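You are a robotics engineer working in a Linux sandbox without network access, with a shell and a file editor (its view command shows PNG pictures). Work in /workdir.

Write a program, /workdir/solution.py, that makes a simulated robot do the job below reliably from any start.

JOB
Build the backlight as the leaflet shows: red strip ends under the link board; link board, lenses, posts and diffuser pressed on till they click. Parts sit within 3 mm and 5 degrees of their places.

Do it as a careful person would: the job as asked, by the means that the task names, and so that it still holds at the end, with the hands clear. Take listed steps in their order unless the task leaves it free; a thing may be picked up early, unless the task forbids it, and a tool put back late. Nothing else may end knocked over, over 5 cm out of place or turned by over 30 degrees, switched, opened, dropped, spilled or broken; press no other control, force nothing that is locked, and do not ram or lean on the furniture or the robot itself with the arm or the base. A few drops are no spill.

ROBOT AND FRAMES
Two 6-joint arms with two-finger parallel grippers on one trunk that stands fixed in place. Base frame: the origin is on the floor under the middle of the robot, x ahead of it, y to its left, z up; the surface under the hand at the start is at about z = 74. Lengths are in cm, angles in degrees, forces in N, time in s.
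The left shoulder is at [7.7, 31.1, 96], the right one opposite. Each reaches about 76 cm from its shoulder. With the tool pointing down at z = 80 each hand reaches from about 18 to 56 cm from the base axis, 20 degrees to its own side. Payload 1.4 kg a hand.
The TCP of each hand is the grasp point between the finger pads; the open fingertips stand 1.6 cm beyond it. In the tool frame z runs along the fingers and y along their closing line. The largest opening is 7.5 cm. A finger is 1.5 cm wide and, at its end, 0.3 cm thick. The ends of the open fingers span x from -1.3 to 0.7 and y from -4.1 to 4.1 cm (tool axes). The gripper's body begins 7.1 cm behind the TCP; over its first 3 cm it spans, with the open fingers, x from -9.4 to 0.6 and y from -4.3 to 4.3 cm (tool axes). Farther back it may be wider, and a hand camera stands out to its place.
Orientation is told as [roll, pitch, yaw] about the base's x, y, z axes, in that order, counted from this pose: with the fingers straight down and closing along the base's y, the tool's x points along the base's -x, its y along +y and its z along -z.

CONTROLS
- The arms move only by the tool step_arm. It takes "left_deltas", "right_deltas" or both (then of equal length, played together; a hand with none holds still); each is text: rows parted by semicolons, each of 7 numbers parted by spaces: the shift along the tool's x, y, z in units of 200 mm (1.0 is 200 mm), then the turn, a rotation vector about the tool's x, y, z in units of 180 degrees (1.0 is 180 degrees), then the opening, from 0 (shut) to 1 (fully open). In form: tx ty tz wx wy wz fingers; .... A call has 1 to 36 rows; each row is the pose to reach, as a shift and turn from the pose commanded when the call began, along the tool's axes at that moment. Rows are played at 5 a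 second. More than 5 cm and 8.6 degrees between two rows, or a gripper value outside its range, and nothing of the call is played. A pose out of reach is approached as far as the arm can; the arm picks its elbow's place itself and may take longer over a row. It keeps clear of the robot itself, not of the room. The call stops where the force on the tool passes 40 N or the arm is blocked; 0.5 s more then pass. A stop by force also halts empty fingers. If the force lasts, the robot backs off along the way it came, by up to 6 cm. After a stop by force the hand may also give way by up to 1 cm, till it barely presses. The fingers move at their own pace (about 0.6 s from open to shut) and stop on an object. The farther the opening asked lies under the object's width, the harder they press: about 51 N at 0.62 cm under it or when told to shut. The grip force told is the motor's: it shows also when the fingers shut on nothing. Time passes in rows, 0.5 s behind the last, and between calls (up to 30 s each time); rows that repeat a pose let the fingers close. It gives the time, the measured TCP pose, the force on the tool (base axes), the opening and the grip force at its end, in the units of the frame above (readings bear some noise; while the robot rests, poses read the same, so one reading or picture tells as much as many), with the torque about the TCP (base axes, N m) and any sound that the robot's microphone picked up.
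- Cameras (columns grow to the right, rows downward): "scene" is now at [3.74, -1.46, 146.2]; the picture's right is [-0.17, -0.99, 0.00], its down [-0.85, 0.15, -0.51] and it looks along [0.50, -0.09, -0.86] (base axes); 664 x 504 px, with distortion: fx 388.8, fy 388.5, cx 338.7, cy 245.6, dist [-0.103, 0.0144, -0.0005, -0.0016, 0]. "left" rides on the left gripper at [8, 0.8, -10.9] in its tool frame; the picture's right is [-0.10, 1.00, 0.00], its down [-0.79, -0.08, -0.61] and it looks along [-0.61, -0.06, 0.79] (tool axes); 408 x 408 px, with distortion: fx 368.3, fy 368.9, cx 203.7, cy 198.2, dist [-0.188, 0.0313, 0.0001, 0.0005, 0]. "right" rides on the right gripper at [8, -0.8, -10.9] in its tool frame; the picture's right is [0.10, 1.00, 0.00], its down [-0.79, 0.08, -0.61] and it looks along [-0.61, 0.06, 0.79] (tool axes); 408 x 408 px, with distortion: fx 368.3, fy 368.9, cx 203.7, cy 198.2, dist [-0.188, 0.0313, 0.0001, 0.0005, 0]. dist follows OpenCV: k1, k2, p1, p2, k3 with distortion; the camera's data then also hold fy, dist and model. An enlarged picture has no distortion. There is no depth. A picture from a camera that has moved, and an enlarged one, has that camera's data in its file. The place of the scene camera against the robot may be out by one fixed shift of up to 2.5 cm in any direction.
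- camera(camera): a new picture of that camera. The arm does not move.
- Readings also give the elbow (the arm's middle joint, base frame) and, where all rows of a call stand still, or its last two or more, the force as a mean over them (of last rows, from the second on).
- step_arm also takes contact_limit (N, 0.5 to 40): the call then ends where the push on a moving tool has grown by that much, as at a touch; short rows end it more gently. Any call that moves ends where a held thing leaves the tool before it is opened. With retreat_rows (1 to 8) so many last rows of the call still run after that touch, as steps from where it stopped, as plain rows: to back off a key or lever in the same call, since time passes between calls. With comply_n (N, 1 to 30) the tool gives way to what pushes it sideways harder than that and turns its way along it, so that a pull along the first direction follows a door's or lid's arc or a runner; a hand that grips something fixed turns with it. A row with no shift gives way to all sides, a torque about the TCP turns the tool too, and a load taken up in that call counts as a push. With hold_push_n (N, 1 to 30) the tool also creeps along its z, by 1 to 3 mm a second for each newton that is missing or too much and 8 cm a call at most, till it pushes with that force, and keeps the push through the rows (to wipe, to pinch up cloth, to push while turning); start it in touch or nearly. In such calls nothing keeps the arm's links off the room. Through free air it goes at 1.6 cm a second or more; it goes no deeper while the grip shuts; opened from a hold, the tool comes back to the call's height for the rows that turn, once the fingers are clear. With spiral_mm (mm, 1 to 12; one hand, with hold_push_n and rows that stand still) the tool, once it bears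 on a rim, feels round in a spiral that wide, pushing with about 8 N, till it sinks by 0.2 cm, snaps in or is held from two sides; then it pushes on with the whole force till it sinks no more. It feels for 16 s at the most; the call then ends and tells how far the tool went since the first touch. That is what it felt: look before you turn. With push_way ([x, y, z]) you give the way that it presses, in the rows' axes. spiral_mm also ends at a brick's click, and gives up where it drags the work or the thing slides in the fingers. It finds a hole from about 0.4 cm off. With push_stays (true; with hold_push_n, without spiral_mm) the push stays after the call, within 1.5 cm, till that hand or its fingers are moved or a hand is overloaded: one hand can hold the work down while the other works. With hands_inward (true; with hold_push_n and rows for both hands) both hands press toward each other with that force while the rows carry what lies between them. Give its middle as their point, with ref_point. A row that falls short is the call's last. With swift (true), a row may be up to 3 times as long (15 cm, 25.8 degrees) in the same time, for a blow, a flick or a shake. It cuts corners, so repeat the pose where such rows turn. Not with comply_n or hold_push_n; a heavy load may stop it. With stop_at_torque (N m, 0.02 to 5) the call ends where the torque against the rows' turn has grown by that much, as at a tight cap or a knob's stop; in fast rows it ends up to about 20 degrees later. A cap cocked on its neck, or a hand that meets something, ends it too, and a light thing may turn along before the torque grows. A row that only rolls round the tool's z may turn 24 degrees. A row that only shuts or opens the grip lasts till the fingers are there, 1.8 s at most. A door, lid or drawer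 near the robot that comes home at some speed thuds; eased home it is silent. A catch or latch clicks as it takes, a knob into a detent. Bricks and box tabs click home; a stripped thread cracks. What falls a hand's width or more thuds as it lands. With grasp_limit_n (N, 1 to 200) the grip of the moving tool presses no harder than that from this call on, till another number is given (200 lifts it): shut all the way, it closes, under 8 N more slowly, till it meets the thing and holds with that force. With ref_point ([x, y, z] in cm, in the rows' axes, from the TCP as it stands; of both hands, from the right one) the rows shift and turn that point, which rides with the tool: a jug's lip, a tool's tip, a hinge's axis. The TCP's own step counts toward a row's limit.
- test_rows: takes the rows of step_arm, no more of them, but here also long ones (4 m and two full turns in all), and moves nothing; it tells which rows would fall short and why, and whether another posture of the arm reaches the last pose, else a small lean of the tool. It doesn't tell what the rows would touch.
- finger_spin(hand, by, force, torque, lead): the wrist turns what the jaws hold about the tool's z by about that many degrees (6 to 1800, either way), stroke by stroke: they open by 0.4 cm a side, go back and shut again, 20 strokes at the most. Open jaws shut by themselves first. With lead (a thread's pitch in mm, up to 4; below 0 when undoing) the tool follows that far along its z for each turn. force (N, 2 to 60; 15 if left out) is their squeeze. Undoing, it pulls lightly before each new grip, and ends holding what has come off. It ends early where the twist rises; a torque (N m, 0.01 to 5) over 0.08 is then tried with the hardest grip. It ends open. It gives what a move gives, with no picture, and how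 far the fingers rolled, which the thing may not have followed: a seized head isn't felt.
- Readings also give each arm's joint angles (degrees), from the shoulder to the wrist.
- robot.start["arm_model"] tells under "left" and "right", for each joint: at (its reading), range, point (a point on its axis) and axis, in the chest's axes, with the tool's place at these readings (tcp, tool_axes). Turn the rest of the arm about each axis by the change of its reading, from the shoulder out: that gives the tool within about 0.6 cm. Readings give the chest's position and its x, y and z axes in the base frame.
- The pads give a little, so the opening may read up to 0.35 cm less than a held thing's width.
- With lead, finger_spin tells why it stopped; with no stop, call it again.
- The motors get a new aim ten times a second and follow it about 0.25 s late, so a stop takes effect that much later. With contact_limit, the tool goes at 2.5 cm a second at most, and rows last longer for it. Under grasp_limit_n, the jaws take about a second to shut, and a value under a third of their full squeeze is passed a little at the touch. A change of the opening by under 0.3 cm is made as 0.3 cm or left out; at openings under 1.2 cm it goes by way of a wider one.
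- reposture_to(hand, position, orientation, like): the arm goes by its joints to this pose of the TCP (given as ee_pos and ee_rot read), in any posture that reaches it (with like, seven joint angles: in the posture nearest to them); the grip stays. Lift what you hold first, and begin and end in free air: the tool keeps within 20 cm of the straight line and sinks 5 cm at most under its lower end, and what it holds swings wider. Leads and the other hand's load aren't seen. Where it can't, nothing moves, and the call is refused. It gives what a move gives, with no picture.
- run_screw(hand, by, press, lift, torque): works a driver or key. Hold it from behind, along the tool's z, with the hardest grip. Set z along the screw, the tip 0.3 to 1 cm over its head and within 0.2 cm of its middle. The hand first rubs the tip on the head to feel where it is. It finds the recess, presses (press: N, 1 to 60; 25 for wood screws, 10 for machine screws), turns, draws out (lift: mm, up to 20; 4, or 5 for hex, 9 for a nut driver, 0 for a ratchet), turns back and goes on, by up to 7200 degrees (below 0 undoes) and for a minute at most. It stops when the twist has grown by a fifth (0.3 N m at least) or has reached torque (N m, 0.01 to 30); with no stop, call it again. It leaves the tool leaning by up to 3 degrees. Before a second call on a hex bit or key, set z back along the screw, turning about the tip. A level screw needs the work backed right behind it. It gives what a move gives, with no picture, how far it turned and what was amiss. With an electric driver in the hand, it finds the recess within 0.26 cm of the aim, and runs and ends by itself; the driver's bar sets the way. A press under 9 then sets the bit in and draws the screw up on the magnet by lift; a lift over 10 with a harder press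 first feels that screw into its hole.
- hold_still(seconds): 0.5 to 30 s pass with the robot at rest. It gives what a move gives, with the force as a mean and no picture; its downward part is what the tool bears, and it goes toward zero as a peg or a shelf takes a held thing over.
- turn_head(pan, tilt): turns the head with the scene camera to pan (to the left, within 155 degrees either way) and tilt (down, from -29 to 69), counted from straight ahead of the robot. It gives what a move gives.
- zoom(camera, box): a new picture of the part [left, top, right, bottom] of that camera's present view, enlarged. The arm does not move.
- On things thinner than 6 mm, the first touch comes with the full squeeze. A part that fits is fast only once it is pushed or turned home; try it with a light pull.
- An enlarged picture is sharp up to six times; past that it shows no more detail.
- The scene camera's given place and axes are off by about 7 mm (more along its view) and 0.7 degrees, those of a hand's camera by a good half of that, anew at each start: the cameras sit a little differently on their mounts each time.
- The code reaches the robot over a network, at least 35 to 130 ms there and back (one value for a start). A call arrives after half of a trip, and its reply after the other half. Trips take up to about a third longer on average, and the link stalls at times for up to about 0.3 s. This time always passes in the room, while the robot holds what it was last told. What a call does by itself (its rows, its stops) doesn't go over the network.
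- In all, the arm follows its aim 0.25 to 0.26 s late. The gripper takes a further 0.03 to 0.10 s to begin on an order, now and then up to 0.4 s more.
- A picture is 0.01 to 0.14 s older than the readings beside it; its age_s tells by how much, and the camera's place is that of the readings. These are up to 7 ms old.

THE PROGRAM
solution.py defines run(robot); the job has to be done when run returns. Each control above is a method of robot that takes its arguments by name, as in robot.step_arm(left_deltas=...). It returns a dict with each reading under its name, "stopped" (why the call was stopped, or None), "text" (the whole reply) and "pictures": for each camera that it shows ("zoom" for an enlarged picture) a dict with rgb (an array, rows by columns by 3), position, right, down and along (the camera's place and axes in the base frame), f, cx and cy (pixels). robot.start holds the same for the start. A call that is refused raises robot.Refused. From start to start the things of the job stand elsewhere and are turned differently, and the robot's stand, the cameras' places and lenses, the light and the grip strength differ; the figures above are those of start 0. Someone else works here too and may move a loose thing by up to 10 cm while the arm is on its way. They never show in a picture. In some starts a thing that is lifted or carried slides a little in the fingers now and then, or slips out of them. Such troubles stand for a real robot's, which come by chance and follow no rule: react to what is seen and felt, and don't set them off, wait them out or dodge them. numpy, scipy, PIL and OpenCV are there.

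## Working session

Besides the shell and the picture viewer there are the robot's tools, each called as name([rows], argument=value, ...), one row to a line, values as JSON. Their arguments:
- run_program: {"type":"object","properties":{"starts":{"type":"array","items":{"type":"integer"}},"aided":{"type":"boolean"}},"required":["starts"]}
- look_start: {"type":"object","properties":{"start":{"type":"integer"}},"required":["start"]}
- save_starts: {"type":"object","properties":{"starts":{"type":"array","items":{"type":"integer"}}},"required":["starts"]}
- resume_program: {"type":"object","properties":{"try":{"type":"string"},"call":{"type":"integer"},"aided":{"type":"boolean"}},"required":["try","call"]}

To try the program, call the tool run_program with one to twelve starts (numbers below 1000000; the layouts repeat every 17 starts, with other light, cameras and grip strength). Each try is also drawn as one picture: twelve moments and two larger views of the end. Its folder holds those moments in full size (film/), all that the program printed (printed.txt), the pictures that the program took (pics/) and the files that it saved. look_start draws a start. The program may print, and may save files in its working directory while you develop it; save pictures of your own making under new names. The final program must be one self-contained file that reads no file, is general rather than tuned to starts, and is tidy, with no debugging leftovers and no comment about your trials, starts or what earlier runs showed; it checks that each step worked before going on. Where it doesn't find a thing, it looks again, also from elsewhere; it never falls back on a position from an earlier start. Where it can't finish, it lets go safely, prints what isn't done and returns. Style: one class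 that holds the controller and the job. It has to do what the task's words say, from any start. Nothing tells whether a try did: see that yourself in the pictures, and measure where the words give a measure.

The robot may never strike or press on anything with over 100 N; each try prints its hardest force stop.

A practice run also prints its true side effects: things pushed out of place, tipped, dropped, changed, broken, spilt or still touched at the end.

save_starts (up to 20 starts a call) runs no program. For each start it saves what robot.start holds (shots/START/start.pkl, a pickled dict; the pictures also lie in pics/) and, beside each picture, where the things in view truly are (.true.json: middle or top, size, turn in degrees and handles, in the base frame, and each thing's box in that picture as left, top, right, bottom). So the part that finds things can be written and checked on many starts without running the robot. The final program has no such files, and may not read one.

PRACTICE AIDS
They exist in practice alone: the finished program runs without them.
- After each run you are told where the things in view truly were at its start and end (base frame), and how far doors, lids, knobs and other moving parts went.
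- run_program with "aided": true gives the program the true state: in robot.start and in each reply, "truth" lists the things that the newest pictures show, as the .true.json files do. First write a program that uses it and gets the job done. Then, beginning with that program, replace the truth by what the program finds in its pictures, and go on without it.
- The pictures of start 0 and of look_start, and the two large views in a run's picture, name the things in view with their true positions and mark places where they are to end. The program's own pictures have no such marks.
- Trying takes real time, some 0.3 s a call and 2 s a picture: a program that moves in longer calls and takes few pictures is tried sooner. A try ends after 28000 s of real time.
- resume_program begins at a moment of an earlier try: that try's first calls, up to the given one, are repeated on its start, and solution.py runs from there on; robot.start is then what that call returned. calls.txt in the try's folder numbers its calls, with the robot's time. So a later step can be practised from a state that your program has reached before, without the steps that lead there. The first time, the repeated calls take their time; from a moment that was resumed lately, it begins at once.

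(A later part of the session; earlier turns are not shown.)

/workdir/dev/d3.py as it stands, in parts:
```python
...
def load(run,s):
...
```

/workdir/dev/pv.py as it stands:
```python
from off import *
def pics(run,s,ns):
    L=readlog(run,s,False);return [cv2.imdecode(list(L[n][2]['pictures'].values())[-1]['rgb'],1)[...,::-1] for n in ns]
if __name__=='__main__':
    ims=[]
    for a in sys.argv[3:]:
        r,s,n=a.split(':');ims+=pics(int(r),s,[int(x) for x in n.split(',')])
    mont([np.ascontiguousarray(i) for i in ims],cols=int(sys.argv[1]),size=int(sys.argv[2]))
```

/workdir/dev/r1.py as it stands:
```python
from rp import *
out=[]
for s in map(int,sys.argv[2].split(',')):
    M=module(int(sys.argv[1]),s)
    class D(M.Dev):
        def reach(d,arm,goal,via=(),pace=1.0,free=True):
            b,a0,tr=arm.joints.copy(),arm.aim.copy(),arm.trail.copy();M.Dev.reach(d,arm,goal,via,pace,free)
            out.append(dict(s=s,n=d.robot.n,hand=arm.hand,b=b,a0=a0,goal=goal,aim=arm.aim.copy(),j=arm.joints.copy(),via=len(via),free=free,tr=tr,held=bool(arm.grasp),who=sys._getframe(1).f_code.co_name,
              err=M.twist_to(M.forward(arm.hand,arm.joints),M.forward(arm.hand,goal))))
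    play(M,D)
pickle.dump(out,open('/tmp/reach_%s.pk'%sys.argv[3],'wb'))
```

```bash
cd /workdir/runs && cat > ../dev/lg.sh <<'E'
#!/bin/bash
# lg.sh run start from to [exclude regex]
awk -v a=$3 -v b=$4 '$1>=a && $1<=b' /workdir/runs/$(printf %03d $1)_start$2/dev.txt | grep -v -E "${5:-zzzz}" | sed -E 's/ +/ /g; s/0\.([0-9])/.\1/g' | cut -c1-${6:-150}
E
bash ../dev/lg.sh 13 0 117 172 "guess|blot|peak|  true"; grep -h stopped 013_start{0,7}/dev.txt | cut -c1-250
```

```text
117 162 check True .12 [-.02 -.02 .08 .38 -.03 -.26]
117 162 ==== SEAT 2 board
117 162 DRAG board left [72.03 14.60 74.00] [-.87 -.50 .00] 12.31
133 187 obs False lens 89 [34.18 -3.29 73.99] .78 48 s0
133 187 SURVEY moved False {}
133 187 pick board left [67.56 12.58 74.00] 8.61 13.43 1.60 [.00 4.68 1.83] 36.08 False
139 198 obs False board 94 [67.56 12.57 74.01] .60 156 s3
141 200 at grasp [.05 .03 .10 .04 .22 .17]
141 200 target err [-.09 .16 .04] tilt 0/0
142 202 width 1.50 [-.06 .06 -.07 .02 .17 -.22]
144 204 hold ((.81 76 1) (.81 76 0)) [.00 .01 -.01 .11 .21 -.10]
144 204 holding 4.86 None
146 208 hold ((.79 76 0) (.82 77 0)) [.01 -.00 .03 -.01 -.18 .03]
146 208 seat ((pan .13 251 6) (strip .03 105 0) (strip .11 113 12))
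146 208 NOTE the pan is not where it was
154 213 obs False pan 11 [43.66 -17.78 73.98] .04 533 s0
154 213 obs False diffuser 17 [44.15 -5.22 73.96] .15 247 s5
154 213 SURVEY moved True {}
154 213 holding 6.32 None
156 220 hold ((.72 77 0) (.73 77 1)) [-.01 -.01 .02 -.12 .02 .03]
156 220 seat ((pan .85 273 2) (strip .89 118 0) (strip .72 121 2))
158 222 hold ((.82 76 0) (.83 76 0)) [-.02 .00 .01 -.08 .03 .08]
158 222 seat ((pan .68 115 3) (strip .76 67 1) (strip .87 46 2))
160 223 hold ((.77 77 0) (.77 76 0)) [-.00 -.01 .01 -.15 -.18 .02]
160 223 seat ((pan .65 86 6) (strip .54 37 2) (strip .84 44 2))
160 223 miss [.17 .01 .16 -.02 -.11 .05]
162 225 hold ((.79 76 0) (.79 76 0)) [-.00 .00 .00 -.00 -.01 .02]
162 225 seat ((pan .62 88 1) (strip .73 49 1) (strip .86 42 1))
162 225 miss [-.05 .12 .07 .20 .56 .10]
164 226 hold ((.76 77 0) (.74 77 0)) [-.00 -.00 .01 -.03 -.03 .01]
164 226 seat ((pan .63 88 1) (strip .69 45 1) (strip .91 43 0))
164 226 miss [-.12 .03 .13 -.08 .75 -.07]
166 228 hold ((.77 76 0) (.75 76 0)) [-.00 .00 -.00 -.02 .05 .03]
166 228 seat ((pan .63 90 2) (strip .70 43 1) (strip .86 42 0))
166 228 miss [-.04 .02 .13 -.05 .58 -.01]
167 229 down [.05 -.09 .12 .05 -.50 -.06]
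168 229 hold ((.74 76 0) (.72 76 0)) [-.00 -.00 .00 -.07 -.04 .08]
168 229 seat ((pan .55 71 4) (strip .86 32 1) (strip .84 32 1))
168 229 seen down [.04 -.11 .13 -.06 -.57 -.13]
169 232 push 8 (-1.20 2.90 9.70) 0
170 234 push 14 (-1.40 3.20 16.10) 0
171 237 NOTE the left arm stopped: stopped in row 8 (left hand): the arm was blocked; the commanded pose is now the measured one
171 237 NOTE the left arm stopped: stopped in row 8 (left hand): the arm was blocked; the commanded pose is now the measured one
280 369 NOTE the right arm stopped: stopped in row 13 (right hand): the held thing left the tool; the commanded pose is now the measured one
335 443 NOTE the left arm stopped: stopped in row 6 (left hand): the held thing left the tool; the commanded pose is now the measured one
492 616 NOTE the left arm stopped: stopped in row 8 (left hand): the arm was blocked (hand on something outside); the commanded pose is now the measured one
```

View /workdir/runs/013_start0/film.png

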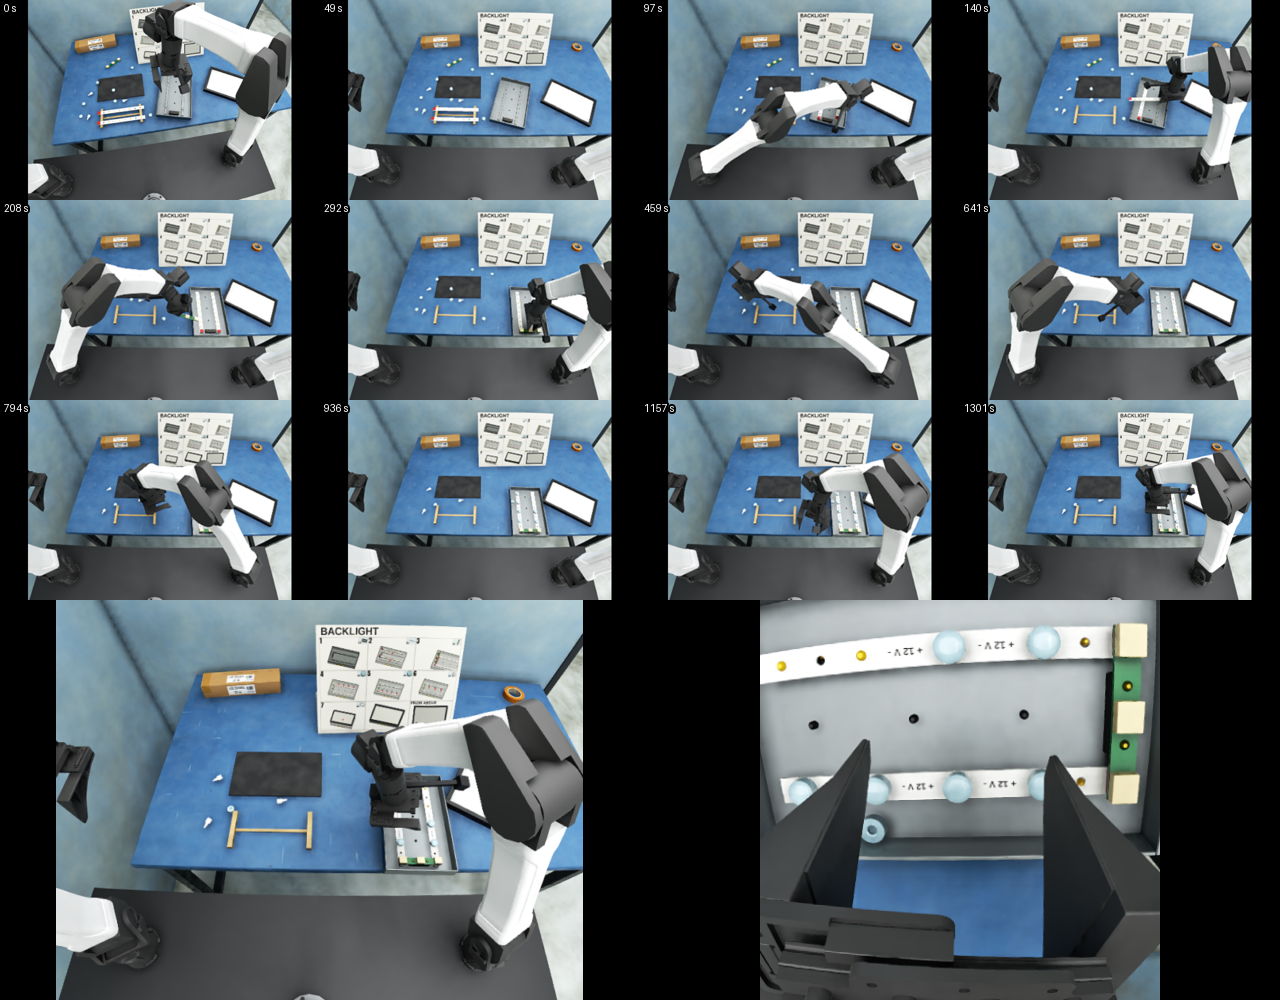

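```bash
cd /workdir/runs && cat > ../dev/land.py <<'E'
import sys,re,glob,numpy as np
V=lambda l:np.array([float(x) for x in l[l.index('[')+1:l.index(']')].split()])
f=lambda v:' '.join('%5.2f'%x for x in v)
for a in sys.argv[1:]:
    r,ss=a.split(':')
    for s in ss.split(','):
        L=open(glob.glob('/workdir/runs/%03d_start%s/dev.txt'%(int(r),s))[0]).read().split('\n');nm=0
        for i,l in enumerate(L):
            w=l.split()
            if len(w)<3: continue
            if w[2]=='====': kind=w[5]
            if w[2]=='pick': hand=w[4][0]
            if w[2]=='miss': m=V(l);nm+=1
            if w[2]=='down': dn=V(l)
            if w[2]=='true' and 'err' in l: tr=V(l)
            if w[2]=='seen':
                nx=[x.split()[2:4] for x in L[i+1:i+8] if len(x.split())>3]
                res='beside' if nx[0][0]=='NOTE' else ' '.join(x[1] for x in nx if x[0]=='push')
                print(s,w[0],kind[0],hand,nm,'hover',f(-m[:3]),'| down',f(dn[:3]),'| seen',f(V(l)[:5]),'|',res);nm=0
E
python3 ../dev/land.py 13:7,13 | cut -c1-130
```

```text
7 54 s r 4 hover  0.06  0.01 -0.27 | down  0.06  0.03  0.16 | seen  0.06  0.03  0.16  0.02 -0.50 | 
7 104 s r 4 hover -0.06  0.02 -0.16 | down  0.01  0.06  0.09 | seen  0.00  0.05  0.10  0.09  0.22 | 
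7 133 b l 3 hover -0.05  0.01 -0.25 | down -0.05 -0.00  0.28 | seen -0.06 -0.02  0.31 -0.24  0.09 | 8 14 21
7 163 l r 3 hover  0.03  0.03  0.18 | down  0.07  0.05  0.14 | seen  0.04  0.03  0.16  0.58 -0.38 | 8
7 190 l r 3 hover  0.03  0.05  0.08 | down  0.18  0.12  0.24 | seen  0.23  0.12  0.26  0.25 -0.41 | beside
7 212 l r 6 hover  0.14  0.06 -0.37 | down  0.39  0.41  0.21 | seen  0.43  0.46  0.26  0.33 -0.92 | beside
7 247 l r 4 hover -0.02  0.02 -0.30 | down  0.07  0.08  0.13 | seen  0.07  0.07  0.14  0.30 -0.97 | 8 14
7 277 l r 5 hover -0.05  0.01  0.02 | down  0.24  0.09  0.41 | seen  0.24  0.09  0.45  0.33 -2.17 | beside
7 289 l r 2 hover -0.02 -0.01 -0.23 | down  0.27  0.08  0.34 | seen  0.26  0.09  0.37  1.16 -1.16 | beside
7 301 l r 2 hover -0.07 -0.00  0.01 | down -0.03 -0.02  0.29 | seen -0.08 -0.01  0.29 -0.38 -1.90 | 8 14
7 330 l r 4 hover  0.03  0.07 -0.18 | down  0.04  0.05  0.15 | seen  0.06  0.04  0.19 -0.19  0.24 | 8 14
7 358 l l 3 hover  0.02  0.00 -0.30 | down  0.17 -0.11  0.10 | seen  0.13 -0.08  0.09  0.13 -0.49 | 8
7 384 l l 3 hover -0.00 -0.02 -0.13 | down  0.08 -0.10  0.15 | seen  0.07 -0.07  0.14 -0.10 -0.45 | 8 14
7 410 l l 2 hover  0.01 -0.07 -0.15 | down  0.19 -0.18  0.30 | seen  0.21 -0.19  0.34 -0.94 -1.31 | beside
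7 431 l l 6 hover  0.07 -0.11 -0.02 | down  0.22 -0.24  0.34 | seen  0.20 -0.23  0.33 -0.65 -0.37 | beside
7 461 l r 1 hover -0.00 -0.03  0.01 | down  0.01 -0.03  0.09 | seen  0.06 -0.01  0.10  0.00  0.20 | 8 14
7 490 l l 2 hover -0.00 -0.07 -0.29 | down  0.03 -0.10  0.16 | seen  0.03 -0.14  0.22 -0.80 -0.58 | 8
7 508 l l 3 hover -0.03 -0.01 -0.09 | down  0.03 -0.26  0.16 | seen  0.09 -0.29  0.26  0.03 -0.20 | beside
7 554 l r 3 hover -0.01  0.01  0.06 | down  0.27  0.14 -0.03 | seen  0.25  0.15 -0.02  0.31  0.61 | beside
7 566 l r 2 hover -0.02  0.04  0.03 | down -0.02  0.03 -0.07 | seen -0.04  0.05 -0.07  0.15  0.86 | 8 14 21 27 32
7 615 l r 6 hover  1.63  0.42  0.98 | down  3.72  1.20  1.61 | seen  3.73  1.20  1.66  2.32 -7.12 | beside
7 636 l r 6 hover  0.87  0.67  0.93 | down  1.81  1.44  1.48 | seen  1.86  1.53  1.60  4.86 -3.05 | beside
7 681 l r 6 hover -0.29 -0.18 -0.17 | down -0.21 -0.11  0.25 | seen -0.22 -0.10  0.26  0.36  1.16 | 8 14 21 27 32
7 701 l r 3 hover -0.07 -0.04 -0.10 | down  0.07  0.08 -0.03 | seen  0.02  0.11 -0.03  0.00  0.74 | 8 14 21 27 32
7 743 l r 4 hover  0.03  0.00 -0.11 | down  0.39  0.11  0.01 | seen  0.39  0.11  0.01  0.41 -0.22 | beside
13 67 s r 1 hover -0.03  0.03 -0.12 | down -0.05  0.03  0.04 | seen -0.06  0.03  0.04 -0.04 -0.12 | 
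13 93 s r 2 hover -0.02 -0.00 -0.22 | down -0.01 -0.01  0.07 | seen  0.00 -0.01  0.06 -0.14 -0.47 | 
13 119 b r 2 hover -0.03 -0.05  0.03 | down -0.06 -0.01  0.27 | seen -0.07 -0.02  0.27 -0.03  0.47 | 8 14 21 27
13 144 l r 1 hover -0.04 -0.05 -0.02 | down  0.08 -0.07  0.13 | seen  0.07 -0.06  0.13  0.17  0.46 | 8
13 170 l r 3 hover -0.09 -0.02 -0.10 | down -0.02 -0.02  0.09 | seen  0.00 -0.02  0.12 -0.23 -0.08 | 8
13 192 l r 1 hover -0.03  0.01 -0.01 | down  0.07  0.00  0.18 | seen  0.05  0.02  0.19 -0.05  0.50 | 8
13 223 l r 4 hover  0.03  0.00 -0.16 | down  0.08  0.02  0.18 | seen  0.08  0.02  0.18  0.52 -0.16 | 8
13 250 l r 3 hover  0.01 -0.04 -0.13 | down  0.38 -0.06  0.40 | seen  0.43 -0.09  0.44  0.20 -1.01 | beside
13 268 l r 5 hover  0.07 -0.03 -0.10 | down  0.33 -0.11  0.44 | seen  0.33 -0.12  0.45 -0.95 -0.66 | beside
13 281 l r 2 hover -0.05  0.04 -0.11 | down  0.27 -0.01  0.39 | seen  0.27 -0.01  0.42  0.16 -1.43 | beside
13 291 l r 1 hover  0.01 -0.02 -0.01 | down  0.09 -0.03  0.33 | seen  0.08 -0.03  0.36 -0.32  0.00 | 8 14
13 338 l r 2 hover -0.04  0.01 -0.05 | down  0.26 -0.00  0.30 | seen  0.29  0.00  0.32  0.37 -0.63 | beside
13 348 l r 1 hover  0.03 -0.04 -0.09 | down  0.04 -0.03  0.13 | seen  0.04 -0.04  0.11  0.38  0.47 | 8
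13 398 l r 4 hover -0.07 -0.03 -0.18 | down -0.02 -0.02  0.13 | seen  0.00 -0.01  0.14  0.28  0.18 | 8
```

```bash
cd /workdir/dev && (timeout 550 python3 r1.py 13 13 a &  timeout 550 python3 r1.py 13 7 b; wait) 2>&1; cat > r2.py <<'E'
import pickle,numpy as np,sys
O=pickle.load(open('/tmp/reach_a.pk','rb'))+pickle.load(open('/tmp/reach_b.pk','rb'))
f=lambda v:' '.join('%5.2f'%x for x in v)
for s,lo,hi in ((13,238,292),(7,196,213)):
  for o in O:
    if o['s']==s and lo<o['n']<hi: print(o['n'],o['who'][:5],o['via'],'want',f(np.clip(o['goal']-o['b'],-9,9)[1:4]),'| lag0',f((o['a0']-o['b'])[1:4]),'| lead',f((o['aim']-o['goal'])[1:4]),'| lag',f((o['aim']-o['j'])[1:4]),'|',f(o['err'][:3]),'J3 %.0f'%o['j'][2])
E
python3 r2.py
```

```text
240 glide 1 want  4.09  2.90 -7.50 | lag0 -0.78  0.29 -0.50 | lead  0.98  0.04 -0.39 | lag  0.79  0.10 -0.36 |  0.00  0.05 -0.10 J3 119
242 glide 0 want  1.71 -0.80  0.09 | lag0  0.79  0.10 -0.36 | lead  0.98 -0.33  0.37 | lag  0.74 -0.80  0.37 | -0.41  0.07 -0.39 J3 118
244 glide 0 want -1.91 -0.52  2.46 | lag0  0.74 -0.80  0.37 | lead -0.95 -0.47  0.37 | lag -0.83 -0.51  0.02 | -0.12  0.03  0.01 J3 118
245 glide 0 want  2.85 -2.73  0.86 | lag0 -0.83 -0.51  0.02 | lead  0.91 -0.48  0.27 | lag  0.72 -0.56  0.18 | -0.16 -0.06 -0.18 J3 115
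247 trim 0 want  0.00  0.00 -0.37 | lag0  0.72 -0.56  0.18 | lead  0.72 -0.56 -0.39 | lag  0.63 -0.37 -0.52 |  0.05  0.01  0.00 J3 115
249 glide 0 want  1.20  0.30 -1.45 | lag0  0.63 -0.37 -0.52 | lead  0.85  0.04 -0.43 | lag  1.41  0.29 -0.39 |  0.37 -0.04  0.52 J3 115
252 glide 1 want -4.57 -1.60  6.18 | lag0  1.41  0.29 -0.39 | lead -0.91 -0.51  0.24 | lag -0.79 -0.53  0.27 |  0.02 -0.06  0.08 J3 114
253 trave 5 want  0.33 -4.53  9.00 | lag0 -0.79 -0.53  0.27 | lead  0.85 -0.51  0.24 | lag  0.92 -0.84  0.54 | -0.11 -0.18 -0.06 J3 109
255 glide 0 want  3.71  1.93 -5.86 | lag0  0.92 -0.84  0.54 | lead  0.85  0.04 -0.43 | lag  0.64  0.48 -0.77 |  0.11 -0.00  0.02 J3 111
257 glide 0 want  1.23  0.63 -1.74 | lag0  0.64  0.48 -0.77 | lead  0.79  0.17 -0.53 | lag  0.88  0.05 -0.18 |  0.06 -0.14  0.05 J3 112
259 trim 0 want  0.00  0.00  0.09 | lag0  0.88  0.05 -0.18 | lead  0.88  0.05  0.24 | lag  0.69  0.05  0.06 | -0.15 -0.06 -0.14 J3 112
261 trim 0 want  0.00  0.00 -0.39 | lag0  0.69  0.05  0.06 | lead  0.69  0.05 -0.42 | lag  0.53  0.13 -0.80 | -0.13  0.05 -0.12 J3 112
263 trim 0 want  0.00  0.00 -0.38 | lag0  0.53  0.13 -0.80 | lead  0.53  0.13 -0.65 | lag  0.58  0.10 -0.37 |  0.10 -0.03  0.05 J3 112
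265 trim 0 want  0.00  0.00  0.21 | lag0  0.58  0.10 -0.37 | lead  0.58  0.10  0.19 | lag  0.61  0.04  0.44 |  0.06  0.00  0.03 J3 112
267 glide 0 want  1.20  0.33 -1.49 | lag0  0.61  0.04  0.44 | lead  0.81  0.13 -0.57 | lag  1.47  0.36 -0.83 |  0.25 -0.12  0.54 J3 112
270 glide 1 want -4.35 -1.65  6.00 | lag0  1.47  0.36 -0.83 | lead -0.91 -0.51  0.34 | lag -0.89 -0.49  0.09 | -0.07  0.06 -0.02 J3 110
271 trave 10 want -1.51 -0.93  3.35 | lag0 -0.89 -0.49  0.09 | lead  0.81  0.13 -0.57 | lag  0.69 -0.20 -0.17 | -0.09 -0.03 -0.20 J3 109
273 glide 0 want  1.91  6.48 -9.00 | lag0  0.69 -0.20 -0.17 | lead  0.81  0.13 -0.57 | lag  0.95 -0.16 -0.09 |  0.01 -0.03  0.02 J3 116
275 glide 0 want  2.40 -2.67  2.76 | lag0  0.95 -0.16 -0.09 | lead  0.86 -0.51  0.34 | lag  0.98 -0.79  0.33 | -0.20 -0.22 -0.05 J3 114
277 glide 0 want -1.78 -0.56  2.38 | lag0  0.98 -0.79  0.33 | lead -0.91 -0.59  0.34 | lag -0.75 -0.43  0.05 |  0.06 -0.01  0.15 J3 113
278 glide 0 want  2.24 -0.11 -1.92 | lag0 -0.75 -0.43  0.05 | lead  0.89 -0.54 -0.42 | lag  0.73 -0.62 -0.18 | -0.00  0.02 -0.12 J3 113
280 glide 0 want  1.21  0.33 -1.47 | lag0  0.73 -0.62 -0.18 | lead  0.84  0.04 -0.35 | lag  1.43  0.18 -0.25 |  0.32 -0.05  0.50 J3 113
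283 glide 1 want -4.49 -1.64  6.16 | lag0  1.43  0.18 -0.25 | lead -0.86 -0.59  0.25 | lag -0.81 -0.56  0.37 |  0.07 -0.10  0.07 J3 112
284 trave 16 want  4.28 -9.00  9.00 | lag0 -0.81 -0.56  0.37 | lead  0.84 -0.59  0.25 | lag  1.12 -1.06  0.41 | -0.21 -0.13 -0.01 J3 100
286 glide 0 want  3.65  1.66 -5.45 | lag0  1.12 -1.06  0.41 | lead  0.84  0.04 -0.35 | lag  1.09  0.00 -0.22 |  0.06 -0.07  0.14 J3 102
288 glide 0 want  1.39  0.59 -1.85 | lag0  1.09  0.00 -0.22 | lead  0.92  0.03 -0.31 | lag  0.79  0.23 -0.51 |  0.02 -0.02 -0.01 J3 102
290 glide 0 want  1.19  0.40 -1.55 | lag0  0.79  0.23 -0.51 | lead  0.88  0.09 -0.37 | lag  1.38  0.37 -1.04 |  0.09  0.01  0.44 J3 102
197 glide 0 want  1.09  0.15 -0.88 | lag0  1.08  0.03 -0.11 | lead  0.89  0.42 -0.44 | lag  0.75  0.40 -0.75 | -0.19 -0.02 -0.11 J3 49
199 trim 0 want  0.00  0.00 -0.45 | lag0  0.75  0.40 -0.75 | lead  0.75  0.40 -0.53 | lag  0.67  0.41 -0.76 | -0.11 -0.04 -0.06 J3 49
201 trim 0 want  0.00  0.00 -0.32 | lag0  0.67  0.41 -0.76 | lead  0.67  0.41 -0.60 | lag  0.60  0.50 -0.98 | -0.13 -0.05 -0.01 J3 49
203 trim 0 want  0.00  0.00 -0.31 | lag0  0.60  0.50 -0.98 | lead  0.60  0.50 -0.83 | lag  0.59  0.53 -1.15 | -0.13 -0.03  0.01 J3 49
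205 trim 0 want  0.00  0.00 -0.30 | lag0  0.59  0.53 -1.15 | lead  0.59  0.53 -0.96 | lag  0.59  0.53 -1.26 | -0.12 -0.03  0.01 J3 49
207 trim 0 want  0.00  0.00 -0.29 | lag0  0.59  0.53 -1.26 | lead  0.59  0.53 -1.01 | lag  0.69  0.13 -0.33 |  0.11  0.06 -0.09 J3 49
209 glide 0 want -0.81 -1.17  2.00 | lag0  0.69  0.13 -0.33 | lead -1.19 -0.16  0.20 | lag -1.43  0.05 -0.14 | -0.09 -0.08 -0.11 J3 48
210 glide 0 want -0.78  3.02 -2.93 | lag0 -1.43  0.05 -0.14 | lead -1.26  0.41 -0.81 | lag -1.61  1.63 -1.23 |  0.33  0.08  0.22 J3 49
211 glide 0 want  0.83  0.96 -1.77 | lag0 -1.61  1.63 -1.23 | lead  0.85  0.60 -0.88 | lag  1.42  0.12 -0.33 |  0.13  0.13  0.27 J3 51
```

```bash
cd /workdir/dev && bash lg.sh 13 13 227 296 "guess|blot|peak|hold \(|miss" 120 | awk '/true/{t=t" "$5$6$7; next} /seat \(/{next} {print t; t=""; print}' | grep -v '^$' | cut -c1-200 | head -48; python3 pv.py 4 320 13:13:237,246,250,291 13:13:219,223 13:7:273,277
```

```text
227 318 ==== SEAT 7 lens
227 318 pick lens right [51.74 8.95 74.64] 2.66 5.77 1.80 [-.32 -.22 1.89] 32.10 False
229 321 obs True lens 39 [51.72 8.96 74.69] 1.00 51 s27
231 323 obs True lens 48 [62.28 18.92 73.97] .88 44 s26
234 326 at grasp [.13 .03 .06 .41 .15 -.18]
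234 326 target err [-.24 -.01 .17] tilt 2/0
235 327 width 1.69 [-.13 -.07 .01 -.25 -.16 .37]
 [-.14.07.21]
237 329 holding 3.38 None
 [-.15.07.18] [-.19.04.11] [-.40.03.16] [-.24.09.22] [-.27-.00.26]
249 343 down [.38 -.06 .40 .17 -.88 -.19]
 [-.31.07.19]
250 343 seen down [.43 -.09 .44 .20 -1.01 -.20]
250 343 NOTE the lens came down beside its place
252 346 holding 3.04 None
 [-.22.05.20] [-.20.13.12] [-.22.07.24] [-.14.08.19] [-.14.15.20] [-.19.15.19] [-.22.11.19]
267 359 down [.33 -.11 .44 -.89 -.63 .27]
 [-.26.13.13]
268 359 seen down [.33 -.12 .45 -.95 -.66 .26]
268 359 NOTE the lens came down beside its place
270 363 holding 3.06 None
 [-.11-.07.09] [-.07-.09.13] [-.14-.12.14] [-.13-.15.19]
280 375 down [.27 -.01 .39 -.02 -1.11 .06]
 [-.14-.08.09]
281 375 seen down [.27 -.01 .42 .16 -1.43 .14]
281 375 NOTE the lens came down beside its place
283 378 holding 3.77 None
 [.01-.05.20] [-.05.20.15] [-.07.17.16]
290 388 down [.09 -.03 .33 -.14 .08 -.22]
 [-.10.21.12]
291 388 seen down [.08 -.03 .36 -.32 .00 -.23]
292 390 push 8 (-.30 .30 8.40) 0
293 392 HEARD snap
293 392 push 14 (.40 .10 15.60) 1
296 397 ==== SEAT 8 lens
296 397 pick lens left [56.56 22.13 74.65] .88 11.86 1.80 [-.13 -.01 1.87] 14.01 False
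```

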